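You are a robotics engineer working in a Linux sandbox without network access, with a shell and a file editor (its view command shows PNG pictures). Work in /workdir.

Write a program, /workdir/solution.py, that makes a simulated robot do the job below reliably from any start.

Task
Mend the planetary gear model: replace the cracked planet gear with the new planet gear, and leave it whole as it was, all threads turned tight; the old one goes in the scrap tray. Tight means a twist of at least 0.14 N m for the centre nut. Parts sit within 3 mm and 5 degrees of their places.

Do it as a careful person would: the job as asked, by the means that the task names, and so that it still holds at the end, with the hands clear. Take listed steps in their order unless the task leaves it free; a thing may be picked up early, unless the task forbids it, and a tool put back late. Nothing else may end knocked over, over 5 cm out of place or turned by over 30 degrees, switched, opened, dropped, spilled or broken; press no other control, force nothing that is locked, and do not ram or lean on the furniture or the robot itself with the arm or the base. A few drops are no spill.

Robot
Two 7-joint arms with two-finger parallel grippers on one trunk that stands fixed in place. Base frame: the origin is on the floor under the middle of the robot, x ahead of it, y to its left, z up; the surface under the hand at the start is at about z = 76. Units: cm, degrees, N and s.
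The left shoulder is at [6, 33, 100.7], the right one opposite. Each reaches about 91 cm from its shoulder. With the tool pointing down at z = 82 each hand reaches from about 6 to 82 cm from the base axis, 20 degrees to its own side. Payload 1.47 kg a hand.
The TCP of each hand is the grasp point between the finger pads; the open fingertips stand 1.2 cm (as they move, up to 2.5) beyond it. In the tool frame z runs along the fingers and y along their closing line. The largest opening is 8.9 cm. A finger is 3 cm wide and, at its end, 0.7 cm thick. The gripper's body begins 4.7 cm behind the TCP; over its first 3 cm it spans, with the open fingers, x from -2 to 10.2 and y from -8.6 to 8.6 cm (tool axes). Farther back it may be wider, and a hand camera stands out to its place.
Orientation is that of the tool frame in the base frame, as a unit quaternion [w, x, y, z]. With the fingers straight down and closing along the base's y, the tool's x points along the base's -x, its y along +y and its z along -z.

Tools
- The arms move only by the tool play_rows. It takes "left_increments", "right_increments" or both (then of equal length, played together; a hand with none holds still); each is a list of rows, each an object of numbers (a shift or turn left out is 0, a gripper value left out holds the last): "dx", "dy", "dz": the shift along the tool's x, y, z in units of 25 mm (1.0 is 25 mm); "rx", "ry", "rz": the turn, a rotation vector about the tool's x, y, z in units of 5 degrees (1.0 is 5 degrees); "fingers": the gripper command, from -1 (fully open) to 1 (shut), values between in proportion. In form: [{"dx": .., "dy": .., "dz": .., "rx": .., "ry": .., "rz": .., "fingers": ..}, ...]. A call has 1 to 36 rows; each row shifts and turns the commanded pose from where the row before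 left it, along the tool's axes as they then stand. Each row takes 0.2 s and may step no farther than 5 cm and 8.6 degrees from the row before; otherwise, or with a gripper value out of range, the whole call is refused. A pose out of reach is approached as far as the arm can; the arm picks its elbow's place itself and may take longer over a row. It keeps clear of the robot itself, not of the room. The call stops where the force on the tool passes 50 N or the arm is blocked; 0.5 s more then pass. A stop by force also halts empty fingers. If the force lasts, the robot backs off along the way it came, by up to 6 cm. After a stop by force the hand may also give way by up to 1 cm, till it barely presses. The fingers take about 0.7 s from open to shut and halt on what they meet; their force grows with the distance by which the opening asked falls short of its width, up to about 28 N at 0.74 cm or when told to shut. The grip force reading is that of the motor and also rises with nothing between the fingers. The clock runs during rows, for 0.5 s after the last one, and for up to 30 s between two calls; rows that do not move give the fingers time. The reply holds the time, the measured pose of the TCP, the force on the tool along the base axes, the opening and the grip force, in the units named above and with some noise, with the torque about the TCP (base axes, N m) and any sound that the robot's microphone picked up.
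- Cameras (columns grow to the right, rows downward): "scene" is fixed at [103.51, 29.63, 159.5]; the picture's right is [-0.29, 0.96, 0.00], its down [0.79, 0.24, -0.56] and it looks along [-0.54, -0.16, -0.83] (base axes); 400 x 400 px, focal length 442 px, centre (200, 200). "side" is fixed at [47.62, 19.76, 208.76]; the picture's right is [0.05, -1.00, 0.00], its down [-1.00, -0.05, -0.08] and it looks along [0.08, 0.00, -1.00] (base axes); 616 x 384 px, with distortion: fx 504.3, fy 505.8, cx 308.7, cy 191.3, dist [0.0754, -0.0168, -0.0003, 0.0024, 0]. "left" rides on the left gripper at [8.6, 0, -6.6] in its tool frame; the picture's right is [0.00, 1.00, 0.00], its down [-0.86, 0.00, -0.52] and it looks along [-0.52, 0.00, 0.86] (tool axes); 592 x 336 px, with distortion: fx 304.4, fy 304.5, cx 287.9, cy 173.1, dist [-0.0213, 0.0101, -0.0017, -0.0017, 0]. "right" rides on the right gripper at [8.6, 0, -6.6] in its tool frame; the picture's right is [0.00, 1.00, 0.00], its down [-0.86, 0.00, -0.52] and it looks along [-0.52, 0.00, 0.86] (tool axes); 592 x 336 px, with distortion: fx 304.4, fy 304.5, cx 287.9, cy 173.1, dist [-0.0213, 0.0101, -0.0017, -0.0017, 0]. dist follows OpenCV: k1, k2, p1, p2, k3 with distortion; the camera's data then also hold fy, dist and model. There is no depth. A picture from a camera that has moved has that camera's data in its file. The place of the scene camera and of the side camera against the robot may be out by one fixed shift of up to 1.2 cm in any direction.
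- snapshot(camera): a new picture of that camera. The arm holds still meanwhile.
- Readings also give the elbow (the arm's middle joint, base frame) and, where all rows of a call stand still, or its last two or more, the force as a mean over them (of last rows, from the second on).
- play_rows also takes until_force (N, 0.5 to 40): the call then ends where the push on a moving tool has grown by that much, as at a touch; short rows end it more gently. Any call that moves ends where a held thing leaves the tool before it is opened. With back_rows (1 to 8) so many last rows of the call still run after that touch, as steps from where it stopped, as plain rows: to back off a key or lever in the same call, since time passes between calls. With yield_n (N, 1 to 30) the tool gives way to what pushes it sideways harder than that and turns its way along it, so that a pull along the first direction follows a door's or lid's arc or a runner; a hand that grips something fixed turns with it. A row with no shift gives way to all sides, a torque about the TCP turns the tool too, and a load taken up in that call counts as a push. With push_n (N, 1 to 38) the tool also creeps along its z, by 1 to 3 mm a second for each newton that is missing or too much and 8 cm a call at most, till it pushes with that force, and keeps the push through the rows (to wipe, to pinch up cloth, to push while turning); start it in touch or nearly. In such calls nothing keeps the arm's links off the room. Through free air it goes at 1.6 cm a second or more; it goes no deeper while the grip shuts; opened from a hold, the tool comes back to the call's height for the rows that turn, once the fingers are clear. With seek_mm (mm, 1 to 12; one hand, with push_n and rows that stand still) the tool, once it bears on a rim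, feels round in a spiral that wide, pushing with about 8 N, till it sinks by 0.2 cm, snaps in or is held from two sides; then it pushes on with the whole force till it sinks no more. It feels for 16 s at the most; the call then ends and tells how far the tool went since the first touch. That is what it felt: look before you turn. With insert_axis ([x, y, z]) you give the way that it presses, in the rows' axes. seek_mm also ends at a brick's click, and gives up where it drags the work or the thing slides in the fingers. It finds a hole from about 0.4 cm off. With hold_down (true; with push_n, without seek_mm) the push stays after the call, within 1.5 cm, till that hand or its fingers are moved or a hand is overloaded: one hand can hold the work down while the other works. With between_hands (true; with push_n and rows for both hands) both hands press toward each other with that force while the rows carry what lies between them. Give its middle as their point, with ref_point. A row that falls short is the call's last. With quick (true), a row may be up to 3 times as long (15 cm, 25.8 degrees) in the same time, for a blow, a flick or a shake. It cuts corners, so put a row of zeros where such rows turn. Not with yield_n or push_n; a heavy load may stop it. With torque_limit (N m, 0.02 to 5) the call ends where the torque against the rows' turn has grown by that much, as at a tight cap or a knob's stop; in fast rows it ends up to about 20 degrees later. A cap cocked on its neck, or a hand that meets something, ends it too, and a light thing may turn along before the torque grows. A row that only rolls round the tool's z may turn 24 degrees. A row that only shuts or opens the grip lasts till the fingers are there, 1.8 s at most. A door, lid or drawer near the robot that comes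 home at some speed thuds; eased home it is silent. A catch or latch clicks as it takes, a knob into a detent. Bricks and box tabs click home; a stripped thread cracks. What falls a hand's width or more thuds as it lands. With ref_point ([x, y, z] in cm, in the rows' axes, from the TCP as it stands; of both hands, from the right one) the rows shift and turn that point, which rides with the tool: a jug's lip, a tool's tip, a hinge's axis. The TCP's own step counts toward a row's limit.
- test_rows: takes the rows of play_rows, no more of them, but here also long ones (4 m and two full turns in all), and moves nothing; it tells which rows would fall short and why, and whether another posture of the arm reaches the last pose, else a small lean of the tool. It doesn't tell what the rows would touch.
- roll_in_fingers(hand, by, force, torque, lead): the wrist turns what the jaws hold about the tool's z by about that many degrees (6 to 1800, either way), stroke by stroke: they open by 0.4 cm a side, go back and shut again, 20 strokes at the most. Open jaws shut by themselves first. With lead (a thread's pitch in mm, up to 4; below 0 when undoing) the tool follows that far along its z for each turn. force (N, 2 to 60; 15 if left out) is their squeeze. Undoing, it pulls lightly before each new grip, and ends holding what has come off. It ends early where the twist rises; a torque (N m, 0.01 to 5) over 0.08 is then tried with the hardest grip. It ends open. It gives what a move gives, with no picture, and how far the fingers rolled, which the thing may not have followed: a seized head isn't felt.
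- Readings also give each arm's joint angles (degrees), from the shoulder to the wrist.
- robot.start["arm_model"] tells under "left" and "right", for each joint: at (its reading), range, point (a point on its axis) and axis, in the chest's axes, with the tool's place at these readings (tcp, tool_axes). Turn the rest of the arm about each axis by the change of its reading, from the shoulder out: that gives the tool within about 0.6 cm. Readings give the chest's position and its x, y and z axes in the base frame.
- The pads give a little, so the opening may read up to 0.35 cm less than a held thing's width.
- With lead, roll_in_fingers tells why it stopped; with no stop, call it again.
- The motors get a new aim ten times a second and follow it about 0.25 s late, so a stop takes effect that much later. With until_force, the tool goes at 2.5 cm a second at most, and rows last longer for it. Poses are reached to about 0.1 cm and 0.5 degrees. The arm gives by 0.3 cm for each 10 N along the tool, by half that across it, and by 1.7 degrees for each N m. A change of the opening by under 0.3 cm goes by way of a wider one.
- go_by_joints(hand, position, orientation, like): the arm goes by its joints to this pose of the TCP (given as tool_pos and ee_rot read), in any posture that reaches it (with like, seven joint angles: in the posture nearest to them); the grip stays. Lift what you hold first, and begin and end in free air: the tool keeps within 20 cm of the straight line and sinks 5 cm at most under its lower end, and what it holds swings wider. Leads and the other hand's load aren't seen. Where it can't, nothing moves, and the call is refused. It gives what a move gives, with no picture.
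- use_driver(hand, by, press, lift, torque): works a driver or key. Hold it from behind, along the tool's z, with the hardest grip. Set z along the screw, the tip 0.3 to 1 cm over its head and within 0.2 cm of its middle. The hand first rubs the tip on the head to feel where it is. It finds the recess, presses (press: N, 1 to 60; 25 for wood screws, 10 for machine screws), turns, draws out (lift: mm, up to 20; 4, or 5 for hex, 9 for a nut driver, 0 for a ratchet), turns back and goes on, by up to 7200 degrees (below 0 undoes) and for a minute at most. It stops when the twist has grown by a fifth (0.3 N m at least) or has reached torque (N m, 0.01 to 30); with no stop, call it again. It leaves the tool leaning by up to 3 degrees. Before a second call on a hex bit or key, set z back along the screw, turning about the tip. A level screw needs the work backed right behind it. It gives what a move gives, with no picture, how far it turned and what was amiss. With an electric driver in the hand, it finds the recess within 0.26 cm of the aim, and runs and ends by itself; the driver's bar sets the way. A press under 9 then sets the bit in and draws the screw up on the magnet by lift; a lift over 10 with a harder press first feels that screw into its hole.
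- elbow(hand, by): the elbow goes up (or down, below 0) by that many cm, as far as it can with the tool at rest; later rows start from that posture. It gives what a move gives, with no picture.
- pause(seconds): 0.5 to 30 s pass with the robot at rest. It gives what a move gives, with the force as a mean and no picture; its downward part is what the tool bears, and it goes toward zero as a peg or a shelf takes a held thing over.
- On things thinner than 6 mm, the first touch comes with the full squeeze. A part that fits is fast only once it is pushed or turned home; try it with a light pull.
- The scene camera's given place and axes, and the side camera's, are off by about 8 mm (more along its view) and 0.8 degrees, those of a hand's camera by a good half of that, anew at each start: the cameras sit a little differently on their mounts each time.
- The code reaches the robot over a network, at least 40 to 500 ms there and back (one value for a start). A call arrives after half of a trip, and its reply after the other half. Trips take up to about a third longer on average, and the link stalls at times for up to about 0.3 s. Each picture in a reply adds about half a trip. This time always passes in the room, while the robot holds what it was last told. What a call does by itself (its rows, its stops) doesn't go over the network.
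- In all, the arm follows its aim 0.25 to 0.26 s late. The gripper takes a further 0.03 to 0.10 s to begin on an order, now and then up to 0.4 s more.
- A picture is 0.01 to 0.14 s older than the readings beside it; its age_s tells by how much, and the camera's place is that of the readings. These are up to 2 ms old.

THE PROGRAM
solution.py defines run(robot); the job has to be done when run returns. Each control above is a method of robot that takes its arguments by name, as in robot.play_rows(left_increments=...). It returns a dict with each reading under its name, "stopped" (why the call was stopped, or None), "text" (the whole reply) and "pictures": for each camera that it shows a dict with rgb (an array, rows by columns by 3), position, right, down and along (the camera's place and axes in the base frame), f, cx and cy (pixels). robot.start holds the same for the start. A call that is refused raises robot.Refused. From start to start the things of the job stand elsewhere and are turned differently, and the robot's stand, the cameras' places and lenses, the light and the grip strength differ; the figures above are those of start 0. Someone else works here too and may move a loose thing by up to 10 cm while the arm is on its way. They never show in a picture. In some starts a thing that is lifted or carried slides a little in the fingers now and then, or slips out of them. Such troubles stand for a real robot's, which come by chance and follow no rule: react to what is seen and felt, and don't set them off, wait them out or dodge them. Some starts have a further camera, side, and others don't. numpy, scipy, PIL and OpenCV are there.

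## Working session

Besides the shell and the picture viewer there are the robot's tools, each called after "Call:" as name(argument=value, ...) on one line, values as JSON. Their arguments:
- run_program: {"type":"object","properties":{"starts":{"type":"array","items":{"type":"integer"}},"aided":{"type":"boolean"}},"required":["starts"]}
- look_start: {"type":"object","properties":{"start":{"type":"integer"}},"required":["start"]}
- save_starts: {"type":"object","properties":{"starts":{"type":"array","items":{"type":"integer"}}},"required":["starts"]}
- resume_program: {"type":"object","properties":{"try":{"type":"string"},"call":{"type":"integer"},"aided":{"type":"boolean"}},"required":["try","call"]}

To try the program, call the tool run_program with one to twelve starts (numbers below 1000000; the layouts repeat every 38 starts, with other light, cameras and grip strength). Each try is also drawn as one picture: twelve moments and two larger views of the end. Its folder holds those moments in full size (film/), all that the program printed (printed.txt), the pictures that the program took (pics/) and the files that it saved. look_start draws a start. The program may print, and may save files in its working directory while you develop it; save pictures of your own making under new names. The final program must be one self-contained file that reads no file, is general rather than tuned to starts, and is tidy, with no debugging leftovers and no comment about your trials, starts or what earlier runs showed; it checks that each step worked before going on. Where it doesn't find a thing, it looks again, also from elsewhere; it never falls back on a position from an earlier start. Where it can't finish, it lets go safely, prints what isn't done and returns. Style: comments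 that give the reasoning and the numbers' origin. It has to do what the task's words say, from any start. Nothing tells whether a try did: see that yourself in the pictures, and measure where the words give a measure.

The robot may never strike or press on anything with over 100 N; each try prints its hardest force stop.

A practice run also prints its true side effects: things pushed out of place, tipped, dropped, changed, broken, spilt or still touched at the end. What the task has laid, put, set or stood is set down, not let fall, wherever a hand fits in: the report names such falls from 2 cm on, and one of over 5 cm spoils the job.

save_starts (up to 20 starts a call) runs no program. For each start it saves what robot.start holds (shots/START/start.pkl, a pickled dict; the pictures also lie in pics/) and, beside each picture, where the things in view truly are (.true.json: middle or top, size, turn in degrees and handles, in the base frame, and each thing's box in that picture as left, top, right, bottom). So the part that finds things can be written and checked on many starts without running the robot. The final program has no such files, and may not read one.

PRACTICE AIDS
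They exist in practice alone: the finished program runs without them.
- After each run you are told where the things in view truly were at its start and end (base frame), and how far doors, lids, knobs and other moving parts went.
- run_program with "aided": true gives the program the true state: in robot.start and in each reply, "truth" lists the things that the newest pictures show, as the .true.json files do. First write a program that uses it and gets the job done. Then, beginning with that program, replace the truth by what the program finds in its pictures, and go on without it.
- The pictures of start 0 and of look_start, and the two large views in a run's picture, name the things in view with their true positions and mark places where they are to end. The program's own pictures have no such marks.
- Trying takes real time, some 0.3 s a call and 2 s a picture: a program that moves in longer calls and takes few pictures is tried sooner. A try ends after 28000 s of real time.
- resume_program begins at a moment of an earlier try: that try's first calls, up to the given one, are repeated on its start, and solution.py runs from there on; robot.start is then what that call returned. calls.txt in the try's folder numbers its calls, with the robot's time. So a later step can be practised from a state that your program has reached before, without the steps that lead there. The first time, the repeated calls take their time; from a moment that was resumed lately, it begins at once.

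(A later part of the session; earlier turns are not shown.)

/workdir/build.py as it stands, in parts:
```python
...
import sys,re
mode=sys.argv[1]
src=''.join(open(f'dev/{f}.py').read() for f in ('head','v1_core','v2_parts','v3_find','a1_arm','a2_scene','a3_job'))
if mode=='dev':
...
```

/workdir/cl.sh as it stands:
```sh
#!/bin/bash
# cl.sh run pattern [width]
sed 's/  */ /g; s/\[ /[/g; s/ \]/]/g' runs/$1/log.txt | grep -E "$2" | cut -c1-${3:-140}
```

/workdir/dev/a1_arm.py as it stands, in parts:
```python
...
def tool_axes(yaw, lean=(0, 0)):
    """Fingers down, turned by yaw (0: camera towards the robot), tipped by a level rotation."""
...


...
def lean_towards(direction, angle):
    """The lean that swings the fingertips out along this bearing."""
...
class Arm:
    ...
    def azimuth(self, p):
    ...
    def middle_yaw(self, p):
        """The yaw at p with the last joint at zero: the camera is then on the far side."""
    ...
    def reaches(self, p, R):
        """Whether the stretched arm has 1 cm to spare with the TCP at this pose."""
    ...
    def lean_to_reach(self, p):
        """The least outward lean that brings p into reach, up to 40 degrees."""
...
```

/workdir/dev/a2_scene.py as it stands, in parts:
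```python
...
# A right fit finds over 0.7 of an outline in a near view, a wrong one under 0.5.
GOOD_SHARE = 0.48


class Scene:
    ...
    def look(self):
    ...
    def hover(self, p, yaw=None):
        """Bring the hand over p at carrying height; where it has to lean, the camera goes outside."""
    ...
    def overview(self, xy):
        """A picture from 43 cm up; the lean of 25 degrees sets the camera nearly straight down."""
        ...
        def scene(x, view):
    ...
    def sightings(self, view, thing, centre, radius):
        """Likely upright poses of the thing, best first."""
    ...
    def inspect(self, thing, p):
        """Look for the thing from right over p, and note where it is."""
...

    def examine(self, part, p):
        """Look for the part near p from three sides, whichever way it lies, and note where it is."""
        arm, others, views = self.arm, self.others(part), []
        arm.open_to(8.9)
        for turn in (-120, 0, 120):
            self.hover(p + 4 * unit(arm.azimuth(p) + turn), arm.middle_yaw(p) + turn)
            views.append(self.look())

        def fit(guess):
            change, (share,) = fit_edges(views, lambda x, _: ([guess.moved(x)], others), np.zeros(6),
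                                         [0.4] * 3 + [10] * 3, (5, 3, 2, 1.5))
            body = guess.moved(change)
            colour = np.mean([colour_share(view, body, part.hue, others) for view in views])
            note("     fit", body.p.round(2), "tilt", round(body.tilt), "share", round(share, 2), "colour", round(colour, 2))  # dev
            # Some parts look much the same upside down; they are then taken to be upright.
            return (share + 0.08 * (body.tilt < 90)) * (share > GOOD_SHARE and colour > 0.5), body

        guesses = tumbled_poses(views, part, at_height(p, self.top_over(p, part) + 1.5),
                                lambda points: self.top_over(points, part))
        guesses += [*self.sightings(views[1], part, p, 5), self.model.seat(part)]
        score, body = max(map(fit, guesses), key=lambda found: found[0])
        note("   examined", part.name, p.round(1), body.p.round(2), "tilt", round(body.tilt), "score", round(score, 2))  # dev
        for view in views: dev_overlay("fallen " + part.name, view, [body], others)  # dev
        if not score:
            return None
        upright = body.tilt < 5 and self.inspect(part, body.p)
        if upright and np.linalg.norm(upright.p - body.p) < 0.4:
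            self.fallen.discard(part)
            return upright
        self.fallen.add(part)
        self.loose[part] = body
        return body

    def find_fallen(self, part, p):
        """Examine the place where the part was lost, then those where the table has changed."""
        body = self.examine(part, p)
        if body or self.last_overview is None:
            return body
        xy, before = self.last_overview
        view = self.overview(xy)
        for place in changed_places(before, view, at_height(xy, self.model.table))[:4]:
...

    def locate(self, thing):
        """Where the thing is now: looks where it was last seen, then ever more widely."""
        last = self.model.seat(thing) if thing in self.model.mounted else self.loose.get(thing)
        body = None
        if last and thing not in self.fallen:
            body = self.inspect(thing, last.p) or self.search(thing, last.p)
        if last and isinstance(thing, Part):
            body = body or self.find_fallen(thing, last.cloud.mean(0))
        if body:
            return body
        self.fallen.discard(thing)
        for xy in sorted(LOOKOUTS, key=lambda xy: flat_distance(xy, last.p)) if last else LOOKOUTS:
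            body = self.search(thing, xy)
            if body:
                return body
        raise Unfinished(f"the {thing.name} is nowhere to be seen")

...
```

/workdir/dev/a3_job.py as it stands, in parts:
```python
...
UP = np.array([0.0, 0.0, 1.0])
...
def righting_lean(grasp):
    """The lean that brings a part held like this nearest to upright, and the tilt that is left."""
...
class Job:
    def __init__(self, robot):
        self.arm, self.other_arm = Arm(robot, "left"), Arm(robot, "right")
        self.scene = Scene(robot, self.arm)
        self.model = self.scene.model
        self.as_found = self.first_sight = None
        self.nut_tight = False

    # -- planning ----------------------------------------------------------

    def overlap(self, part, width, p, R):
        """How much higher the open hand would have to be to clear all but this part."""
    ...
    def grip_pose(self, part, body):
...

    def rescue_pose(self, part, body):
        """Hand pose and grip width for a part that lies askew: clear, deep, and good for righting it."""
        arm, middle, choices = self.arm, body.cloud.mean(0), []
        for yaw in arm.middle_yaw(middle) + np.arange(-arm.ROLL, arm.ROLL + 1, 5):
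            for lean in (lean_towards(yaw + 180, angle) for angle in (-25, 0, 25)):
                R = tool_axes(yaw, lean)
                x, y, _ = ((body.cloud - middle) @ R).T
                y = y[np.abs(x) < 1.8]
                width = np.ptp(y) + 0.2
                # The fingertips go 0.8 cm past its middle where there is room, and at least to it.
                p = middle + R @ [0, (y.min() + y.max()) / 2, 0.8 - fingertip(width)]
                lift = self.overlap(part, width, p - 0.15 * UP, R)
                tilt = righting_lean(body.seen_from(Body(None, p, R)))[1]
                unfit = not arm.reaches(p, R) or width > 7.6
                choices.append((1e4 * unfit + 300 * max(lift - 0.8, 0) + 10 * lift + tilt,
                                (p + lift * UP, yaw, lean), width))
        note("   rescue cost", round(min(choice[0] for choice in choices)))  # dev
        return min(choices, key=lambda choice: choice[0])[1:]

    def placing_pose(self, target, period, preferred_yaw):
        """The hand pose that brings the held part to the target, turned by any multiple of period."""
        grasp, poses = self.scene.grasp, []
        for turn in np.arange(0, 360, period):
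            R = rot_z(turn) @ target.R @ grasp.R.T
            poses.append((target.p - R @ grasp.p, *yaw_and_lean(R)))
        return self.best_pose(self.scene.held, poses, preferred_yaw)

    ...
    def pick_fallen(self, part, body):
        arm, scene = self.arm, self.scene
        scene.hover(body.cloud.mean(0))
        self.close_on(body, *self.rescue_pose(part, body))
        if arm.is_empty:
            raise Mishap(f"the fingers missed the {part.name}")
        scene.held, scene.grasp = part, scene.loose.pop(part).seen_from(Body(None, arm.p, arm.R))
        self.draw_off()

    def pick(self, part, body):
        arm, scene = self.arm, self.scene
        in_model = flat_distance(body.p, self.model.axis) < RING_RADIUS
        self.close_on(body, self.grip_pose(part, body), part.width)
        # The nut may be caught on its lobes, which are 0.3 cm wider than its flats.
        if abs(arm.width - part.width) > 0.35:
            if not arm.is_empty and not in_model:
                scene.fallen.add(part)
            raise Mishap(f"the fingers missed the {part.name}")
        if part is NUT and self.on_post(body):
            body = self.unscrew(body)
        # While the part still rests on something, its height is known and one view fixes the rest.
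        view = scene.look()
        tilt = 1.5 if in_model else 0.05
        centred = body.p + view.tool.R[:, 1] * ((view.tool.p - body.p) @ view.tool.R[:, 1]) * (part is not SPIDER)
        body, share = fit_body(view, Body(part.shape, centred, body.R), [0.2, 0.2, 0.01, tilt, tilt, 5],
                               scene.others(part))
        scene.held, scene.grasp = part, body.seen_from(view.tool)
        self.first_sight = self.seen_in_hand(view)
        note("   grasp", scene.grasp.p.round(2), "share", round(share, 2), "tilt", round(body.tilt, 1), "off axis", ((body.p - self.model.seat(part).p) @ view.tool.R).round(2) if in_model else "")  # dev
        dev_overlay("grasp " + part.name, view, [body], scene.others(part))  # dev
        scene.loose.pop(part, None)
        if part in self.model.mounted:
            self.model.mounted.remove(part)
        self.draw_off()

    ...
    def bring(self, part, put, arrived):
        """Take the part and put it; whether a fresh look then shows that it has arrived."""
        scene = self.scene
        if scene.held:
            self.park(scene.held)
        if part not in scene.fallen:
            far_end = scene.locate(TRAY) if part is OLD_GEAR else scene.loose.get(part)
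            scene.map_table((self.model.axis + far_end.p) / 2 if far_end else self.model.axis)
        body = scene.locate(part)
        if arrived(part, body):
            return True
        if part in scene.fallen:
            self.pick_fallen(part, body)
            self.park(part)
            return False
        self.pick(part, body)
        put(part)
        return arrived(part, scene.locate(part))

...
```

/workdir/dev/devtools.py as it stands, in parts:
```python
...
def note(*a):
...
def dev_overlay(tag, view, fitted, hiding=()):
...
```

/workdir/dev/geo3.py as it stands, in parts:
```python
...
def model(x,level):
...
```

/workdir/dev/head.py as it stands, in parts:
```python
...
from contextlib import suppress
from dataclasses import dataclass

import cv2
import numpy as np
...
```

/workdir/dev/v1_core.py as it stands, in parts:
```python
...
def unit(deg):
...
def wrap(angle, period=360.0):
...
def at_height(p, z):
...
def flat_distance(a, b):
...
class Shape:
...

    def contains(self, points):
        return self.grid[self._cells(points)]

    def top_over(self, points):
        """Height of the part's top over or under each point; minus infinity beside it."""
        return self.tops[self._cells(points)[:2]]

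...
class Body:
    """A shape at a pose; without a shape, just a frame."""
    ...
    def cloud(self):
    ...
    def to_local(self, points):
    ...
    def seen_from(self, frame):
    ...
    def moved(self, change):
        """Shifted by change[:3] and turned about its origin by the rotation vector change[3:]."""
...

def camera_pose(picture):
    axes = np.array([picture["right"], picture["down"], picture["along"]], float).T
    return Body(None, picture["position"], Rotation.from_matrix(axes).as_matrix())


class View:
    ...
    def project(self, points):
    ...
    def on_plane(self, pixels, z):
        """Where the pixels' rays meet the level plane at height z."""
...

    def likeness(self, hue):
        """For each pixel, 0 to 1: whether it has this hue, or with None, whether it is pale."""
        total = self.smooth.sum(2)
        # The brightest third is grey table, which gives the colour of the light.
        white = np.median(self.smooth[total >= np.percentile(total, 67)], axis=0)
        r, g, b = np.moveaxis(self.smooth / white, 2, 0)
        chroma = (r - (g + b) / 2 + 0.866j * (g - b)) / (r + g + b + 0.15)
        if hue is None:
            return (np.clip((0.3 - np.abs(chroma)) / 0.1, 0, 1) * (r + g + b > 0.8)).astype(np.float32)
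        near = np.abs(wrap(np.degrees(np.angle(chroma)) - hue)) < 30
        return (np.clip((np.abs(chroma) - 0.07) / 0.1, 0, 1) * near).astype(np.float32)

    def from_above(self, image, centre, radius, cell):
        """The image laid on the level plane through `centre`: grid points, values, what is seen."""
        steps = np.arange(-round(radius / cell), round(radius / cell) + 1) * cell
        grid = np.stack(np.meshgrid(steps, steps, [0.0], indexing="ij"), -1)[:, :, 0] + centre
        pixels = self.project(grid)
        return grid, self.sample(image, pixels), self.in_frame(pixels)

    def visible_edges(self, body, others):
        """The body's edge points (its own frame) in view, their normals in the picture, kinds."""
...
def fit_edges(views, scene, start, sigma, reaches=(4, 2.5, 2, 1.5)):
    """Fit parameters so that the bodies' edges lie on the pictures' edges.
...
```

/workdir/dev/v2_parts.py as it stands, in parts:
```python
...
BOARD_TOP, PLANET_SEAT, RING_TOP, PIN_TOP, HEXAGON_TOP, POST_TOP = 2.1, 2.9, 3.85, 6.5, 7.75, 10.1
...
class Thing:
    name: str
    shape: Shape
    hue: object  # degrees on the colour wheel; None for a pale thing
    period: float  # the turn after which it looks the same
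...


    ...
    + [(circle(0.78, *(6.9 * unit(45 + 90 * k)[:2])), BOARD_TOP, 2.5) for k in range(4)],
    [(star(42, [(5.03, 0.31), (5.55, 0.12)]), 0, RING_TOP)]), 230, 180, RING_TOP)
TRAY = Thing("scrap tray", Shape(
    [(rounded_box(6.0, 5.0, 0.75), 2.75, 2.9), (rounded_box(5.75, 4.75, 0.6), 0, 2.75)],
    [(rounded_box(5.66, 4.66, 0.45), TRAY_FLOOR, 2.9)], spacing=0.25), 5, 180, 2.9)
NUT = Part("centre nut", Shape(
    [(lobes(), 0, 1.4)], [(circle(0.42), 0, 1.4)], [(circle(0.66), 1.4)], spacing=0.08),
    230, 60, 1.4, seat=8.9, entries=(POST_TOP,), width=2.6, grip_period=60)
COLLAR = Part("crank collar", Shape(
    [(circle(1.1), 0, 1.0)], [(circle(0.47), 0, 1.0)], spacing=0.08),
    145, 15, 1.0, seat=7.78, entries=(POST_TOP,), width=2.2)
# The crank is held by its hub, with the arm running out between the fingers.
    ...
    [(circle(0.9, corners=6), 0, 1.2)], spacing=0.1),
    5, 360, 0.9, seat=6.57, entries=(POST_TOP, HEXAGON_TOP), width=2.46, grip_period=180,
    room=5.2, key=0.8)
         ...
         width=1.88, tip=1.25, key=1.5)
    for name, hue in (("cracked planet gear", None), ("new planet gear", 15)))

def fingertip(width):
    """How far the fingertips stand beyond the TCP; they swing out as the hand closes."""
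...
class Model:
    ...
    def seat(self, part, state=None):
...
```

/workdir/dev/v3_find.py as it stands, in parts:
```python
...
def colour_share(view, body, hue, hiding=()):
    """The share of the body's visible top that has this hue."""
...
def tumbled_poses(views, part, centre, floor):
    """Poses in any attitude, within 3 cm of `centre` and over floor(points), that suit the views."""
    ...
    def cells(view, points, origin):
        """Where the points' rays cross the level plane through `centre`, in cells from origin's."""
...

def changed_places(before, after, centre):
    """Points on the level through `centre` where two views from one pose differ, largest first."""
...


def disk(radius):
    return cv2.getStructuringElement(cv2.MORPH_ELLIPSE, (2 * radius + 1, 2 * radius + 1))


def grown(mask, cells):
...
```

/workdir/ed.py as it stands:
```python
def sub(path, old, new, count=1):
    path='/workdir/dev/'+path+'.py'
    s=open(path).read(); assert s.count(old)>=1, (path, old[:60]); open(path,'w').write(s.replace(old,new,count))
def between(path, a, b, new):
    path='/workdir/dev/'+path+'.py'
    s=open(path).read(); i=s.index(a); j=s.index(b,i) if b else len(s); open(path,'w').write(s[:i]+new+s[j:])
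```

```bash
cd /workdir; rm -rf dev_bak3; cp -r dev dev_bak3; cat > /tmp/e1.py <<'EOF'
import sys; sys.path.insert(0,'/workdir')
from ed import sub, between
# --- cream tint
between('v1_core','    def likeness(self, hue):','    def from_above(self','''    def likeness(self, hue):
        """For each pixel, 0 to 1: whether it has this hue, or with None, whether it is pale."""
        total = self.smooth.sum(2)
        # The brightest third is grey table, which gives the colour of the light.
        white = np.median(self.smooth[total >= np.percentile(total, 67)], axis=0)
        r, g, b = np.moveaxis(self.smooth / white, 2, 0)
        light = r + g + b
        chroma = (r - (g + b) / 2 + 0.866j * (g - b)) / (light + 0.15)
        strength = np.abs(chroma)
        # Grey things stay under 0.03 in strength, cream is near 0.1, and bright colours are over 0.3.
        if hue is None:
            likeness = (0.3 - strength) / 0.1 * (light > 0.8)
        elif hue == CREAM:
            likeness = (strength - 0.03) / 0.04 * (strength < 0.25) * (light > 0.5)
        else:
            likeness = (strength - 0.07) / 0.1
        near = hue is None or np.abs(wrap(np.degrees(np.angle(chroma)) - hue)) < 30
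        return (np.clip(likeness, 0, 1) * near).astype(np.float32)

''')
sub('v1_core','''def camera_pose(picture):''','''RED, ORANGE, CREAM, GREEN, BLUE = 5, 15, 42, 145, 230  # degrees on the colour wheel


def camera_pose(picture):''')
sub('v1_core','''    def top_over(self, points):
        return self.p[2] + self.shape''','''    def contains(self, points):
        return self.shape.contains(self.to_local(points))

    def top_over(self, points):
        return self.p[2] + self.shape''')
sub('v2_parts','    hue: object  # degrees on the colour wheel; None for a pale thing','    hue: object  # None for a grey thing')
sub('v2_parts',']), 230, 180, RING_TOP)',']), BLUE, 180, RING_TOP)')
sub('v2_parts','spacing=0.25), 5, 180, 2.9)','spacing=0.25), RED, 180, 2.9)')
sub('v2_parts','    230, 60, 1.4,','    BLUE, 60, 1.4,')
sub('v2_parts','    145, 15, 1.0,','    GREEN, 15, 1.0,')
sub('v2_parts','    5, 360, 0.9,','    RED, 360, 0.9,')
sub('v2_parts','(("cracked planet gear", None), ("new planet gear", 15))','(("cracked planet gear", CREAM), ("new planet gear", ORANGE))')
# --- change detection with colour
between('v3_find','def changed_places(','def disk(','''def changed_places(before, after, centre, hue):
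    """Points on the level through `centre` where this hue has turned up between two views from one pose."""
    (grid, old, seen), (_, new, _) = (
        view.from_above(np.log(view.smooth + 10), centre, 35, 0.25) for view in (before, after))
    change = new - old - np.median((new - old)[seen], axis=0)
    coloured = after.from_above(after.likeness(hue), centre, 35, 0.25)[1] > 0.5
    changed = (np.abs(cv2.GaussianBlur(change, (0, 0), 1.5)).max(2) > 0.15) & seen & coloured
    count, labels = cv2.connectedComponents(grown(changed, 2).astype(np.uint8))
    sizes = np.bincount(labels[changed], minlength=count)
    # The smallest part covers 35 cells.
    return [grid[labels == k].mean(0) for k in np.argsort(-sizes)[:4] if sizes[k] > 12]


''')
between('a2_scene','    def examine(self, part, p):','    def locate(self, thing):','''    def examine(self, part, p):
        """Look for the part near p from three sides, whichever way it lies: a score and its body."""
        arm, others, views = self.arm, self.others(part), []
        for turn in (-120, 0, 120):
            self.hover(p + 4 * unit(arm.azimuth(p) + turn), arm.middle_yaw(p) + turn)
            views.append(self.look())

        def fit(guess):
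            change, (share,) = fit_edges(views, lambda x, _: ([guess.moved(x)], others), np.zeros(6),
                                         [0.4] * 3 + [10] * 3, (5, 3, 2, 1.5))
            body = guess.moved(change)
            colour = np.mean([colour_share(view, body, part.hue, others) for view in views])
            sunk = np.any([body.cloud[:, 2] < self.model.table - 0.1,
                           *(other.contains(body.cloud) for other in others)], 0).mean()
            note("     fit", body.p.round(2), "tilt", round(body.tilt), "share", round(share, 2), "colour", round(colour, 2), "sunk", round(sunk, 2))  # dev
            # Some parts look much the same upside down; they are then taken to be upright.
            possible = share > GOOD_SHARE and colour > 0.5 and sunk < 0.06
            return possible * (share + 0.08 * (body.tilt < 90)), body

        guesses = tumbled_poses(views, part, at_height(p, self.top_over(p, part) + 1.5),
                                lambda points: self.top_over(points, part))
        guesses += [*self.sightings(views[1], part, p, 5), self.model.seat(part)]
        score, body = max(map(fit, guesses), key=lambda found: found[0])
        note("   examined", part.name, p.round(1), body.p.round(2), "tilt", round(body.tilt), "score", round(score, 2))  # dev
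        for view in views: dev_overlay("fallen " + part.name, view, [body], others)  # dev
        return score, body

    def find_fallen(self, part, p):
        """Examine the places where the part's colour has turned up, and p, where it was lost."""
        xy, before = self.last_overview
        view = self.overview(xy)
        # What lies on something higher is nearer along the same ray.
        places = [view.on_plane(view.project(place), self.top_over(place, part) + 1)
                  for place in changed_places(before, view, at_height(xy, self.model.table), part.hue)]
        note("   changes", np.round(places, 1).tolist(), "lost at", p.round(1))  # dev
        score, body = 0, None
        for place in [*sorted(places, key=lambda place: flat_distance(place, p)), p]:
            if score < SURE_SHARE and self.arm.lean_to_reach(place) < 40:
                score, body = max((score, body), self.examine(part, place), key=lambda found: found[0])
        if not score:
            return None
        upright = body.tilt < 5 and self.inspect(part, body.p)
        if upright and np.linalg.norm(upright.p - body.p) < 0.4:
            self.fallen.discard(part)
            return upright
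        self.fallen.add(part)
        self.loose[part] = body
        return body

''')
sub('a2_scene','''        if last and isinstance(thing, Part):
''','''        if last and isinstance(thing, Part) and self.last_overview:
''')
sub('a2_scene','''GOOD_SHARE = 0.48
''','''GOOD_SHARE, SURE_SHARE = 0.48, 0.7
''')
# --- rescue grips
between('a3_job','    def rescue_pose(self','    def placing_pose(','''    def is_hemmed_in(self, part, body):
        """Whether something leaves no room for the usual grip on a part that is off its shaft."""
        p, yaw, lean = self.grip_pose(part, body)
        return (flat_distance(body.p, self.model.seat(part).p) > 0.3
                and self.overlap(part, part.width, p, tool_axes(yaw, lean)) > 0.1)

    def rescue_pose(self, part, body):
        """Hand pose and grip width for a part that lies awkwardly: clear, deep, and good for righting it."""
        arm, middle, choices = self.arm, body.cloud.mean(0), []
        yaws = arm.middle_yaw(middle) + np.arange(-arm.ROLL, arm.ROLL + 1, 5)
        for yaw, angle, aside in product(yaws, (-25, 0, 25), (0, -0.5, 0.5, -1, 1)):
            lean = lean_towards(yaw + 180, angle)
            R = tool_axes(yaw, lean)
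            x, y, _ = ((body.cloud - middle) @ R).T
            y = y[np.abs(x - aside) < 1.8]
            width = np.ptp(y) + 0.2
            # The fingertips go 0.8 cm past its middle where there is room, and at least to it.
            p = middle + R @ [aside, (y.min() + y.max()) / 2, 0.8 - fingertip(width)]
            lift = self.overlap(part, width, p - 0.15 * UP, R)
            tilt = righting_lean(body.seen_from(Body(None, p, R)))[1]
            unfit = not arm.reaches(p, R) or width > 7.6
            # A grip that has been tried in vain is not chosen again.
            tried = sum(np.linalg.norm(p - old[0]) < 0.4 and abs(wrap(yaw - old[1], 180)) < 12
                        for old in self.rescues)
            cost = 1e4 * unfit + 300 * max(lift - 0.8, 0) + 10 * (lift + abs(aside)) + tilt + 40 * tried
            choices.append((cost, (p + lift * UP, yaw, lean), width, p))
        _, pose, width, p = min(choices, key=lambda choice: choice[0])
        note("   rescue cost", round(_))  # dev
        self.rescues.append((p, pose[1]))
        return pose, width

''')
sub('head','from dataclasses import dataclass\n','from dataclasses import dataclass\nfrom itertools import product\n')
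sub('a3_job','''        self.nut_tight = False

    # -- planning''','''        self.rescues = []
        self.nut_tight = False

    # -- planning''')
sub('a3_job','''        scene.hover(body.cloud.mean(0))
''','''        scene.fallen.add(part)
        scene.hover(body.cloud.mean(0))
''')
sub('a3_job','''        if part in scene.fallen:
            self.pick_fallen''','''        if part in scene.fallen or self.is_hemmed_in(part, body):
            self.pick_fallen''')
EOF
python /tmp/e1.py && python build.py dev dev/probe_drop.py; ./cl.sh $(basename $(ls -d runs/023*start3*|head -1)) "pose cost" | sort | uniq -c | sort -k4 -n | tail -5; ls runs | tail -12; df -h /workdir | tail -1
```

```text
dev 1954 lines
      1  pose cost 21
      2  pose cost 23
      1  pose cost 40
      1  pose cost 58
      1  pose cost 59
022_start1
022_start6
023_start11
023_start2
023_start3
023_start30
023_start5
023_start7
023_start8
023_start9
024_start12
024_start2
/dev/vda        252G  2.2G   79G   3% /
```

```bash
cd /workdir; python build.py dev
```

```text
dev 1931 lines
```

Call:
run_program(starts=[10,12,13,14,15,16,17,18])

```text
start 10: the program ran to its end; ended at 1020 s after 610 calls; force stops 0; side effects: none; picture: runs/025_start10/film.png
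truly, at the start (base frame, cm): planet carrier middle [56.8, 16.0, 80.3], turned -90.0 degrees; sun gear middle [56.8, 16.0, 81.3], turned -90.0 degrees; planet gear middle [64.9, -10.3, 77.2], turned 138.0 degrees; planet gear middle [59.7, 17.7, 80.0], turned -42.0 degrees; planet gear middle [53.9, 17.7, 80.1], turned 174.0 degrees; three-armed spider middle [56.8, 15.2, 81.7], turned -90.0 degrees; sun crank middle [58.8, 14.8, 84.2], turned -30.0 degrees; crank collar middle [56.8, 16.0, 84.3], turned -90.0 degrees; centre nut middle [56.8, 16.0, 85.6], turned -90.0 degrees; cracked planet gear middle [56.8, 12.6, 80.0], turned 102.0 degrees; scrap tray top [73.1, 34.4, 76.4], turned -86.0 degrees; dust cloth middle [46.2, -30.1, 76.1]; planetary gear board middle [56.0, 16.0, 81.0], turned -90.0 degrees
truly, at the end (base frame, cm): planet carrier middle [56.8, 16.0, 80.3], turned -88.0 degrees; sun gear middle [56.8, 16.0, 81.3], turned -87.0 degrees; planet gear middle [56.9, 12.7, 80.0], turned 104.0 degrees; planet gear middle [59.7, 17.8, 80.0], turned -41.0 degrees; planet gear middle [53.8, 17.6, 80.1], turned 175.0 degrees; three-armed spider middle [56.8, 15.2, 81.7], turned -88.0 degrees; sun crank middle [58.9, 14.9, 84.2], turned -27.0 degrees; crank collar middle [56.8, 16.0, 84.3], turned -72.0 degrees; centre nut middle [56.8, 16.0, 85.6], turned -145.0 degrees; cracked planet gear middle [73.1, 34.5, 77.5], turned 104.0 degrees; scrap tray top [73.1, 34.4, 76.4], turned -86.0 degrees; scrap tray middle [73.1, 34.4, 77.5], turned -86.0 degrees; planetary gear board middle [56.0, 16.0, 81.0], turned -88.0 degrees; dust cloth middle [46.2, -30.1, 76.1]
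truly, parts that move: cam crank turns from 0 (shut) to 360 (open) degrees: -0 at the start, -0 to -0 on the way, -0 at the end; cam follower slides from -40 (shut) to 12 (open) mm: -0.6 at the start, -0.6 to -0.6 on the way, -0.6 at the end
The gear model is mended.

start 12: the program ran to its end; ended at 963 s after 603 calls; force stops 0; side effects: none; picture: runs/025_start12/film.png
truly, at the start (base frame, cm): planet carrier middle [56.8, 16.0, 80.3], turned -90.0 degrees; sun gear middle [56.8, 16.0, 81.3], turned -90.0 degrees; planet gear middle [51.9, -5.8, 77.2], turned 113.0 degrees; planet gear middle [59.7, 17.7, 80.0], turned -42.0 degrees; planet gear middle [53.9, 17.7, 80.1], turned 174.0 degrees; three-armed spider middle [56.8, 15.1, 81.7], turned -90.0 degrees; sun crank middle [58.8, 14.8, 84.2], turned -30.0 degrees; crank collar middle [56.8, 16.0, 84.3], turned -90.0 degrees; centre nut middle [56.8, 16.0, 85.6], turned -90.0 degrees; cracked planet gear middle [56.8, 12.6, 80.0], turned 102.0 degrees; scrap tray top [55.8, 36.3, 76.4], turned -96.0 degrees; scrap tray middle [55.8, 36.3, 77.5], turned -96.0 degrees; planetary gear board middle [56.0, 16.0, 81.0], turned -90.0 degrees; dust cloth middle [46.2, -30.2, 76.1]
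truly, at the end (base frame, cm): planet carrier middle [56.8, 16.1, 80.3], turned -88.0 degrees; sun gear middle [56.9, 16.1, 81.3], turned -86.0 degrees; planet gear middle [57.0, 12.7, 80.0], turned 54.0 degrees; planet gear middle [59.7, 17.8, 80.0], turned -42.0 degrees; planet gear middle [53.9, 17.6, 80.1], turned 174.0 degrees; three-armed spider middle [56.9, 15.2, 81.7], turned -88.0 degrees; sun crank middle [59.0, 15.0, 84.2], turned -26.0 degrees; centre nut middle [56.9, 16.1, 85.6], turned 155.0 degrees; cracked planet gear middle [55.9, 36.2, 77.5], turned 103.0 degrees; scrap tray top [55.8, 36.3, 76.4], turned -96.0 degrees; scrap tray middle [55.8, 36.3, 77.5], turned -96.0 degrees; planetary gear board middle [56.1, 16.0, 81.0], turned -89.0 degrees; dust cloth middle [46.2, -30.2, 76.1]
truly, parts that move: cam crank turns from 0 (shut) to 360 (open) degrees: -0 at the start, -0 to -0 on the way, -0 at the end
The gear model is mended.

start 13: the program ran to its end; ended at 1058 s after 632 calls; force stops 0; side effects: none; picture: runs/025_start13/film.png
truly, at the start (base frame, cm): planet carrier middle [71.8, 16.0, 80.3], turned -90.0 degrees; sun gear middle [71.8, 16.0, 81.3], turned -90.0 degrees; planet gear middle [69.1, -0.6, 77.2], turned -55.0 degrees; planet gear middle [74.7, 17.7, 80.0], turned -42.0 degrees; planet gear middle [68.9, 17.7, 80.1], turned 174.0 degrees; three-armed spider middle [71.8, 15.1, 81.7], turned -90.0 degrees; sun crank middle [73.8, 14.8, 84.2], turned -30.0 degrees; crank collar middle [71.8, 16.0, 84.3], turned -90.0 degrees; centre nut middle [71.8, 16.0, 85.6], turned -90.0 degrees; cracked planet gear middle [71.8, 12.6, 80.0], turned 102.0 degrees; scrap tray top [71.3,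 35.5, 76.4], turned -104.0 degrees; scrap tray middle [71.3, 35.5, 77.5], turned -104.0 degrees
truly, at the end (base frame, cm): planet carrier middle [71.8, 16.0, 80.3], turned -90.0 degrees; sun gear middle [71.8, 16.0, 81.3], turned -89.0 degrees; planet gear middle [71.8, 12.6, 80.0], turned -114.0 degrees; planet gear middle [74.8, 17.6, 80.0], turned -42.0 degrees; planet gear middle [68.9, 17.6, 80.1], turned 174.0 degrees; three-armed spider middle [71.8, 15.1, 81.7], turned -90.0 degrees; sun crank middle [73.9, 14.8, 84.2], turned -29.0 degrees; crank collar middle [71.8, 16.0, 84.3], turned -90.0 degrees; centre nut middle [71.8, 16.0, 85.6], turned -85.0 degrees; cracked planet gear middle [71.5, 35.6, 77.5], turned 104.0 degrees; scrap tray top [71.3, 35.5, 76.4], turned -104.0 degrees; scrap tray middle [71.3, 35.5, 77.5], turned -104.0 degrees; planetary gear board middle [71.0, 16.0, 81.0], turned -90.0 degrees; dust cloth middle [61.2, -30.2, 76.1]
The gear model is mended.

start 14: the program ran to its end; ended at 1109 s after 649 calls; force stops 0; side effects: none; picture: runs/025_start14/film.png
truly, at the start (base frame, cm): planet carrier middle [56.8, 21.0, 80.3], turned -90.0 degrees; sun gear middle [56.8, 21.0, 81.3], turned -90.0 degrees; planet gear middle [62.6, -2.1, 77.2], turned -135.0 degrees; planet gear middle [59.7, 22.7, 80.0], turned -42.0 degrees; planet gear middle [53.9, 22.7, 80.1], turned 174.0 degrees; three-armed spider middle [56.8, 20.1, 81.7], turned -90.0 degrees; sun crank middle [58.8, 19.8, 84.2], turned -30.0 degrees; crank collar middle [56.8, 21.0, 84.3], turned -90.0 degrees; centre nut middle [56.8, 21.0, 85.6], turned -90.0 degrees; cracked planet gear middle [56.8, 17.6, 80.0], turned 102.0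 degrees; scrap tray top [64.7, 40.1, 76.4], turned -76.0 degrees; dust cloth middle [46.2, -25.2, 76.1]; planetary gear board middle [56.0, 21.0, 81.0], turned -90.0 degrees
truly, at the end (base frame, cm): planet carrier middle [56.7, 21.0, 80.3], turned -91.0 degrees; sun gear middle [56.8, 21.0, 81.3], turned -91.0 degrees; planet gear middle [56.6, 17.6, 80.0], turned 148.0 degrees; planet gear middle [59.7, 22.6, 80.0], turned -44.0 degrees; planet gear middle [53.8, 22.7, 80.1], turned 172.0 degrees; three-armed spider middle [56.7, 20.1, 81.7], turned -91.0 degrees; sun crank middle [58.8, 19.8, 84.2], turned -31.0 degrees; crank collar middle [56.8, 21.0, 84.3], turned -99.0 degrees; centre nut middle [56.8, 21.0, 85.6], turned -95.0 degrees; cracked planet gear middle [64.9, 40.2, 77.5], turned 102.0 degrees; scrap tray top [64.7, 40.1, 76.4], turned -76.0 degrees; scrap tray middle [64.7, 40.1, 77.5], turned -76.0 degrees; planetary gear board middle [56.0, 21.0, 81.0], turned -92.0 degrees; dust cloth middle [46.2, -25.2, 76.1]
truly, parts that move: cam crank turns from 0 (shut) to 360 (open) degrees: -0 at the start, -0 to -0 on the way, -0 at the end
While putting the spider on: the fingers missed the spider; trying again.
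The gear model is mended.

start 15: the program ran to its end; ended at 850 s after 428 calls; force stops 0; side effects: none; picture: runs/025_start15/film.png
truly, at the start (base frame, cm): planet carrier middle [61.8, 16.0, 80.3], turned -90.0 degrees; sun gear middle [61.8, 16.0, 81.3], turned -90.0 degrees; planet gear middle [63.5, -2.9, 77.2], turned -4.0 degrees; planet gear middle [64.7, 17.7, 80.0], turned -42.0 degrees; planet gear middle [58.9, 17.7, 80.1], turned 174.0 degrees; three-armed spider middle [61.8, 15.1, 81.7], turned -90.0 degrees; sun crank middle [63.8, 14.8, 84.2], turned -30.0 degrees; crank collar middle [61.8, 16.0, 84.3], turned -90.0 degrees; centre nut middle [61.8, 16.0, 85.6], turned -90.0 degrees; cracked planet gear middle [61.8, 12.6, 80.0], turned 102.0 degrees; scrap tray top [66.3, 37.2, 76.4], turned -56.0 degrees; planetary gear board middle [61.0, 16.0, 81.0], turned -90.0 degrees; dust cloth middle [51.2, -30.2, 76.1]
truly, at the end (base frame, cm): planet carrier middle [61.8, 14.6, 80.3], turned -80.0 degrees; sun gear middle [61.9, 14.6, 82.3], turned -33.0 degrees; planet gear middle [62.5, 11.2, 80.0], turned 156.0 degrees; planet gear middle [64.4, 16.7, 80.0], turned -60.0 degrees; planet gear middle [58.6, 15.7, 80.1], turned 156.0 degrees; three-armed spider middle [62.0, 13.7, 81.7], turned -80.0 degrees; sun crank middle [73.8, 27.3, 77.7], turned -131.0 degrees; crank collar middle [47.9, 10.1, 76.5], turned -70.0 degrees; centre nut middle [46.8, 16.0, 76.7], turned 133.0 degrees; cracked planet gear middle [66.2, 37.1, 77.5], turned 107.0 degrees; scrap tray top [66.3, 37.2, 76.4], turned -56.0 degrees; scrap tray middle [66.3, 37.2, 77.5], turned -56.0 degrees; planetary gear board middle [61.0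, 14.6, 81.0], turned -89.0 degrees; dust cloth middle [51.2, -30.2, 76.1]; cam model middle [98.8, -2.0, 91.0], turned -90.0 degrees
truly, parts that move: cam crank turns from 0 (shut) to 360 (open) degrees: -0 at the start, -0 to -0 on the way, -0 at the end; cam follower slides from -40 (shut) to 12 (open) mm: -0.6 at the start, -0.6 to -0.6 on the way, -0.6 at the end
While putting the new planet gear on: the left hand was stopped; trying again.
While putting the sun crank on: the left hand was stopped; trying again.
While putting the sun crank on: the left hand was stopped; trying again.
While putting the sun crank on: the left hand was stopped; trying again.
While putting the sun crank on: the left hand was stopped; trying again.
While putting the sun crank on: the left hand was stopped; trying again.
While putting the sun crank on: the left hand was stopped; trying again.
While putting the sun crank on: the left hand was stopped; trying again.
While putting the sun crank on: the left hand was stopped; trying again.
While putting the sun crank on: the left hand was stopped; trying again.
While putting the sun crank on: the left hand was stopped; trying again.
While putting the sun crank on: the left hand was stopped; trying again.
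Stopped because putting the sun crank on did not succeed. Not done: putting the sun crank on; putting the crank collar on; screwing the nut on; checking that the cracked gear is still in the tray.

start 16: the program ran to its end; ended at 1175 s after 668 calls; force stops 0; side effects: none; picture: runs/025_start16/film.png
truly, at the start (base frame, cm): planet carrier middle [56.8, 26.0, 80.3], turned -90.0 degrees; sun gear middle [56.8, 26.0, 81.3], turned -90.0 degrees; planet gear middle [56.9, 9.2, 77.2], turned -175.0 degrees; planet gear middle [59.7, 27.7, 80.0], turned -42.0 degrees; planet gear middle [53.9, 27.7, 80.1], turned 174.0 degrees; three-armed spider middle [56.8, 25.1, 81.7], turned -90.0 degrees; sun crank middle [58.8, 24.8, 84.2], turned -30.0 degrees; crank collar middle [56.8, 26.0, 84.3], turned -90.0 degrees; centre nut middle [56.8, 26.0, 85.6], turned -90.0 degrees; cracked planet gear middle [56.8, 22.6, 80.0], turned 102.0 degrees; scrap tray top [57.2, 49.5, 76.4], turned -63.0 degrees; planetary gear board middle [56.0, 26.0, 81.0], turned -90.0 degrees
truly, at the end (base frame, cm): planet carrier middle [56.9, 26.0, 80.3], turned -92.0 degrees; sun gear middle [56.9, 26.0, 81.3], turned -93.0 degrees; planet gear middle [56.8, 22.6, 80.0], turned 102.0 degrees; planet gear middle [59.9, 27.5, 80.0], turned -42.0 degrees; planet gear middle [54.0, 27.7, 80.1], turned 174.0 degrees; three-armed spider middle [56.8, 25.1, 81.7], turned -92.0 degrees; sun crank middle [58.9, 24.7, 84.2], turned -33.0 degrees; centre nut middle [56.9, 26.0, 85.6], turned -93.0 degrees; cracked planet gear middle [57.2, 49.7, 77.5], turned 106.0 degrees; scrap tray top [57.2, 49.5, 76.4], turned -63.0 degrees; scrap tray middle [57.2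, 49.5, 77.5], turned -63.0 degrees; planetary gear board middle [56.1, 26.0, 81.0], turned -91.0 degrees; dust cloth middle [46.2, -20.2, 76.1]; finished geneva sample middle [55.5, -58.0, 79.8], turned -90.0 degrees
truly, parts that move: cam follower slides from -40 (shut) to 12 (open) mm: -0.6 at the start, -0.6 to -0.6 on the way, -0.6 at the end; cam crank turns from 0 (shut) to 360 (open) degrees: -0 at the start, -0 to -0 on the way, -0 at the end
While putting the spider on: the spider has slid in the fingers; trying again.
The gear model is mended.

start 17: the program ran to its end; ended at 1007 s after 633 calls; force stops 0; side effects: none; picture: runs/025_start17/film.png
truly, at the start (base frame, cm): planet carrier middle [71.8, 16.0, 80.3], turned -90.0 degrees; sun gear middle [71.8, 16.0, 81.3], turned -90.0 degrees; planet gear middle [63.6, -6.4, 77.2], turned 44.0 degrees; planet gear middle [74.7, 17.7, 80.0], turned -42.0 degrees; planet gear middle [68.9, 17.7, 80.1], turned 174.0 degrees; three-armed spider middle [71.8, 15.1, 81.7], turned -90.0 degrees; sun crank middle [73.8, 14.8, 84.2], turned -30.0 degrees; crank collar middle [71.8, 16.0, 84.3], turned -90.0 degrees; centre nut middle [71.8, 16.0, 85.6], turned -90.0 degrees; cracked planet gear middle [71.8, 12.6, 80.0], turned 102.0 degrees; scrap tray top [68.3, 37.0, 76.4], turned -89.0 degrees
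truly, at the end (base frame, cm): planet carrier middle [71.8, 16.0, 80.3], turned -91.0 degrees; sun gear middle [71.9, 16.0, 81.3], turned -91.0 degrees; planet gear middle [71.8, 12.6, 80.0], turned -17.0 degrees; planet gear middle [74.8, 17.6, 80.0], turned -42.0 degrees; planet gear middle [68.9, 17.7, 80.1], turned 174.0 degrees; three-armed spider middle [71.8, 15.2, 81.7], turned -91.0 degrees; sun crank middle [73.9, 14.8, 84.2], turned -31.0 degrees; centre nut middle [71.9, 16.0, 85.6], turned -151.0 degrees; cracked planet gear middle [68.5, 37.0, 77.5], turned 103.0 degrees; scrap tray top [68.3, 37.0, 76.4], turned -89.0 degrees; scrap tray middle [68.3, 37.0, 77.5], turned -89.0 degrees; planetary gear board middle [71.1, 16.0, 81.0], turned -90.0 degrees; dust cloth middle [61.2, -30.2, 76.1]
The gear model is mended.

start 18: the program ran to its end; ended at 988 s after 645 calls; force stops 0; side effects: none; picture: runs/025_start18/film.png
truly, at the start (base frame, cm): planet carrier middle [61.8, 21.0, 80.3], turned -90.0 degrees; sun gear middle [61.8, 21.0, 81.3], turned -90.0 degrees; planet gear middle [60.9, -0.3, 77.2], turned 15.0 degrees; planet gear middle [64.7, 22.7, 80.0], turned -42.0 degrees; planet gear middle [58.9, 22.7, 80.1], turned 174.0 degrees; three-armed spider middle [61.8, 20.1, 81.7], turned -90.0 degrees; sun crank middle [63.8, 19.8, 84.2], turned -30.0 degrees; crank collar middle [61.8, 21.0, 84.3], turned -90.0 degrees; centre nut middle [61.8, 21.0, 85.6], turned -90.0 degrees; cracked planet gear middle [61.8, 17.6, 80.0], turned 102.0 degrees; scrap tray top [77.9, 41.0, 76.4], turned -71.0 degrees; dust cloth middle [51.2, -25.2, 76.1]; planetary gear board middle [61.0, 21.0, 81.0], turned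 -90.0 degrees
truly, at the end (base frame, cm): planet carrier middle [61.8, 21.0, 80.3], turned -90.0 degrees; sun gear middle [61.9, 21.0, 81.3], turned -88.0 degrees; planet gear middle [61.8, 17.6, 80.0], turned -69.0 degrees; planet gear middle [64.8, 22.6, 80.0], turned -45.0 degrees; planet gear middle [58.9, 22.7, 80.1], turned 171.0 degrees; three-armed spider middle [61.8, 20.1, 81.7], turned -91.0 degrees; sun crank middle [64.0, 19.9, 84.2], turned -28.0 degrees; crank collar middle [61.9, 21.0, 84.3], turned -87.0 degrees; centre nut middle [61.9, 21.0, 85.6], turned -149.0 degrees; cracked planet gear middle [76.5, 41.0, 77.5], turned -154.0 degrees; scrap tray top [77.9, 41.0, 76.4], turned -71.0 degrees; scrap tray middle [77.9, 41.0, 77.5], turned -71.0 degrees; planetary gear board middle [61.1, 21.0, 81.0], turned -92.0 degrees; dust cloth middle [51.2, -25.2, 76.1]
While putting the new planet gear on: the fingers missed the new planet gear; trying again.
The gear model is mended.
```

```bash
cd /workdir; ./cl.sh 025_start15 "." 170 | awk '/putting the new planet/{p=1} p' | head -120
```

```text
===== putting the new planet gear on t 453.6
 look 36 t 459.3 [54.2 10.4 109.2] yaw 155 lean [-11. -23.] w 8.86
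 look 37 t 463.6 [63.2 -3.2 91.2] yaw 155 lean [0. 0.] w 8.86
 confirm new planet gear [63.46 -2.93 75.98] 20.2 tilt 0.0 share 0.83 colour 1.0
 pose cost 0
 pose cost 0
 settled 5 [-0.06 0.01 -0.09]
grip [63.48 -2.96 79.69] 155 [-0. -0.] w 1.88 1.88 F [0.3 0.1 0.3]
 look 38 t 478.2 [63.5 -3. 79.7] yaw 155 lean [-0. -0.] w 1.88
 grasp [-0.07 -0.01 3.71] share 0.58 tilt 0.0 off axis 
 pose cost 3
 carry 16.0 61 [5 5 7 7 11 13]
 STOP 481.3 stopped in row 10 (left hand): the held thing left the tool; the commanded pose is now the measured one [] [62.76 3.92 82.79] w 0.0
MISHAP putting the new planet gear on the left hand was stopped
 look 39 t 489.0 [54.4 10.4 108.9] yaw 155 lean [-11. -23.] w 8.89
 changes [[63.3, -0.1, 77.0]] lost at [62.6 3.9 79.8]
 look 40 t 494.1 [59.8 -2. 91.] yaw 30 lean [0. 0.] w 8.89
 look 41 t 498.6 [66.7 -2.2 90.9] yaw 150 lean [-1. -2.] w 8.89
 look 42 t 503.0 [63.2 3.9 91.] yaw 270 lean [0. 0.] w 8.89
 fit [63.31 -0.19 76.] tilt 0 share 0.87 colour 1.0 sunk 0.0
 fit [63.31 -0.19 76.01] tilt 0 share 0.87 colour 1.0 sunk 0.0
 fit [63.16 -0.22 75.79] tilt 52 share 0.4 colour 0.9 sunk 0.31
 fit [63.47 0.19 75.93] tilt 60 share 0.42 colour 0.95 sunk 0.3
 fit [63.53 -0.29 75.83] tilt 54 share 0.37 colour 0.93 sunk 0.31
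 fit [63.31 -0.19 76.] tilt 0 share 0.86 colour 1.0 sunk 0.0
 fit [63.31 -0.19 76.] tilt 0 share 0.86 colour 1.0 sunk 0.0
 fit [65.31 -0.8 75.95] tilt 2 share 0.2 colour 0.38 sunk 0.0
 fit [61.88 12.65 78.95] tilt 5 share 0.34 colour 0.0 sunk 0.01
 examined new planet gear [63.3 -0.1 77.] [63.31 -0.19 76.01] tilt 0 score 0.95
 look 43 t 518.2 [63.3 -0.3 90.9] yaw 270 lean [0. 0.] w 8.89
 confirm new planet gear [63.33 -0.19 75.98] 11.8 tilt 0.0 share 0.81 colour 1.0
 pose cost 3
 pose cost 3
 settled 5 [0.08 -0.01 -0.05]
grip [63.41 -0.19 79.68] 267 [0. -0.] w 1.88 1.9 F [0.3 0.3 -0.5]
 look 44 t 532.7 [63.4 -0.2 79.7] yaw 267 lean [0. -0.] w 1.9
 grasp [-0. 0. 3.7] share 0.63 tilt 0.0 off axis 
 pose cost 2
 carry 13.0 174 [5 7 7 7 8 9 11 11 11]
 look 45 t 540.6 [61.8 12.7 86.6] yaw 93 lean [0. -0.] w 1.9
 slide px 0.63 share 0.76 w 1.9
 model [61.71 16.08 75.98 -89.06 -2.81 5.18 46.55 -0.23] [0.91 0.98 0.93 0.81 1. 0.67 0.94]
 pose cost 11
 settled 5 [0.03 -0.01 -0.]
 stage new planet gear 0 [0. 0. 0.] short 0.05 off(tool) [0.05 -0.02] F [-0.8 0.1 -0.1]
 stage new planet gear 1 [0. 0. 0.] short 0.11 off(tool) [0.07 -0.04] F [0.5 0.3 -1.3]
 look 46 t 558.5 [61.6 12.5 91.] yaw 99 lean [0. 0.] w 3.17
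 model [61.73 16.06 75.98 -89.01 -2.54 4.82 47.74 -0.23] [0.89 0.97 0.83 0.84 0.78 0.95 0.81]
 confirm new planet gear [61.64 12.69 78.8] -84.3 tilt 0.3 share 0.83 colour 1.0
===== putting the spider on t 558.5
 look 47 t 565.1 [49.9 11.1 109.] yaw 153 lean [-11. -22.] w 8.89
 look 48 t 569.2 [54. -2. 91.1] yaw 153 lean [0. 0.] w 8.89
 confirm spider [54.1 -1.91 75.98] 30.9 tilt 0.0 share 0.71 colour 1.0
 pose cost 27
 pose cost 27
 settled 5 [-0.05 -0.03 -0.01]
grip [54.07 -3.28 78.28] 181 [0. -0.] w 5.94 5.9 F [-0.1 -0.3 0.4]
 look 49 t 584.1 [54.1 -3.3 78.3] yaw 181 lean [0. -0.] w 5.9
 grasp [0.05 -1.36 2.3] share 0.57 tilt 0.0 off axis 
 pose cost 2
 carry 19.0 2 [3 4 6 7 10 13 14]
 look 50 t 591.8 [61.7 14.7 86.4] yaw 179 lean [-0. 0.] w 5.9
 slide px 0.6 share 0.76 w 5.9
 model [61.73 16.05 75.98 -89.03 -2.49 4.68 47.93 -0.23] [0.81 0.87 0.8 0.53 0.67 0.56 0.51 0.79]
 pose cost 0
 settled 1 [0. 0.01 0.08]
 stage spider 0 [0. 0. 0.] short 0.03 off(tool) [-0.01 0.06] F [0.2 -1.2 0.1]
 settled 5 [-0.04 -0.02 0.02]
 stage spider 1 [0. 0. 0.] short 0.13 off(tool) [-0.01 -0.01] F [-0.4 -0.2 -2.3]
 look 51 t 610.9 [61.8 16.1 91.] yaw 179 lean [0. 0.] w 7.23
 model [61.7 16.07 75.98 -88.98 -2.17 4.25 49.27 -0.23] [0.76 0.94 0.72 0.9 0.7 0.68 0.77 0.77]
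 confirm spider [61.69 16.07 81.17] -91.1 tilt 0.2 share 0.94 colour 0.99
===== putting the sun crank on t 610.9
 look 52 t 617.1 [44.5 22.3 108.9] yaw 164 lean [-7. -24.] w 8.87
 look 53 t 620.9 [44.9 23.3 90.9] yaw 164 lean [0. 0.] w 8.87
 confirm sun crank [44.91 23.51 75.98] -30.4 tilt 0.0 share 0.7 colour 1.0
 pose cost 17
 pose cost 17
 settled 2 [0.01 0. -0.03]
grip [44.92 23.51 78.65] 150 [-0. -0.] w 2.46 2.47 F [-0.3 -0.5 -0.4]
 look 54 t 632.4 [44.9 23.5 78.6] yaw 150 lean [-0. -0.] w 2.47
 grasp [0.01 0.02 2.67] share 0.61 tilt 0.0 off axis 
 pose cost 9
 carry 18.0 9 [4 6 8 10 14 14 14]
 look 55 t 639.1 [61.7 16.1 89.4] yaw 140 lean [-0. -0.] w 2.47
 slide px 0.75 share 0.8 w 2.47
 model [61.72 16.07 75.98 -89.07 -2.03 4.46 49.74 -0.23] [0.79 0.98 0.76 0.91 0.13 0.69 0. 0.81 0.94]
 pose cost 0
 settled 1 [0. 0. 0.05]
 stage sun crank 0 [0. 0. 0.] short 0.07 off(tool) [-0.01 -0.] F [-0.9 -0.9 0.6]
 settled 0 [-0.01 0.01 0.08]
 stage sun crank 1 [0. 0. 0.] short 0.14 off(tool) [-0. 0.04] F [0.3 -0.3 -2.]
 look 56 t 653.3 [61.7 16.1 91.] yaw 151 lean [0. 0.] w 3.75
 model [61.73 16.06 75.98 -89.14 -1.32 2.51 53.09 -0.23] [0.72 0.99 0.68 0.82 0.7 0.7 0.71 0.8 0.89]
 confirm sun crank [61.74 16.06 82.42] -35.3 tilt 0.2 share 0.47 colour 0.98
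 look 57 t 660.3 [61.6 15.9 109.] yaw 163 lean [-7. -24.] w 8.87
 sighting sun crank [72.4 35.9 76.4] 0.32
 sighting sun crank [65.3 32.1 76.4] 0.26
 look 58 t 667.0 [44.6 22.1 109.] yaw 164 lean [-7. -24.] w 8.87
 changes [[63.0, 15.6, 79.7]] lost at [64.6 14.4 83.5]
 look 59 t 672.1 [60.1 12.8 91.1] yaw 43 lean [0. 0.] w 8.87
 look 60 t 676.4 [66.7 14.3 91.1] yaw 163 lean [0. 0.] w 8.87
 look 61 t 680.5 [62.1 19.4 91.] yaw 283 lean [0. 0.] w 8.87
 fit [61.73 16.05 82.63] tilt 1 share 0.69 colour 0.96 sunk 0.0
 fit [61.77 16.05 82.55] tilt 1 share 0.73 colour 0.97 sunk 0.0
 fit [61.65 16.21 82.9] tilt 6 share 0.54 colour 0.9 sunk 0.0
 fit [65.75 13.48 83.03] tilt 45 share 0.35 colour 0.75 sunk 0.27
 fit [66.59 13.17 84.56] tilt 41 share 0.28 colour 0.79 sunk 0.2
 fit [66.27 13.19 84.34] tilt 37 share 0.3 colour 0.85 sunk 0.3
 fit [61.76 16.02 82.53] tilt 2 share 0.46 colour 0.93 sunk 0.0
 examined sun crank [63. 15.6 79.7] [61.77 16.05 82.55] tilt 1 score 0.81
 look 62 t 712.1 [61.7 16. 90.9] yaw 283 lean [0. 0.] w 8.87
 model [61.73 16.05 75.98 -89. -1.28 2.25 53.44 -0.23] [0.78 0.93 0.8 0.7 0.39 0.59 0.83 0.79 0.77]
 confirm sun crank [61.74 16.05 82.53] -34.5 tilt 0.8 share 0.43 colour 0.91
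 confirm sun crank [67.89 10.17 78.08] 143.7 tilt 0.0 share 0.31 colour 0.88
 look 63 t 721.0 [44.5 22.1 109.] yaw 164 lean [-7. -24.] w 8.87
 changes [[63.2, 16.0, 79.7]] lost at [64.6 14.4 83.6]
 look 64 t 726.2 [60.2 13.2 90.7] yaw 43 lean [0. 0.] w 8.87
 look 65 t 730.4 [67. 14.9 91.] yaw 163 lean [0. 0.] w 8.87
 look 66 t 734.6 [62.2 19.9 91.] yaw 283 lean [0. 0.] w 8.87
```

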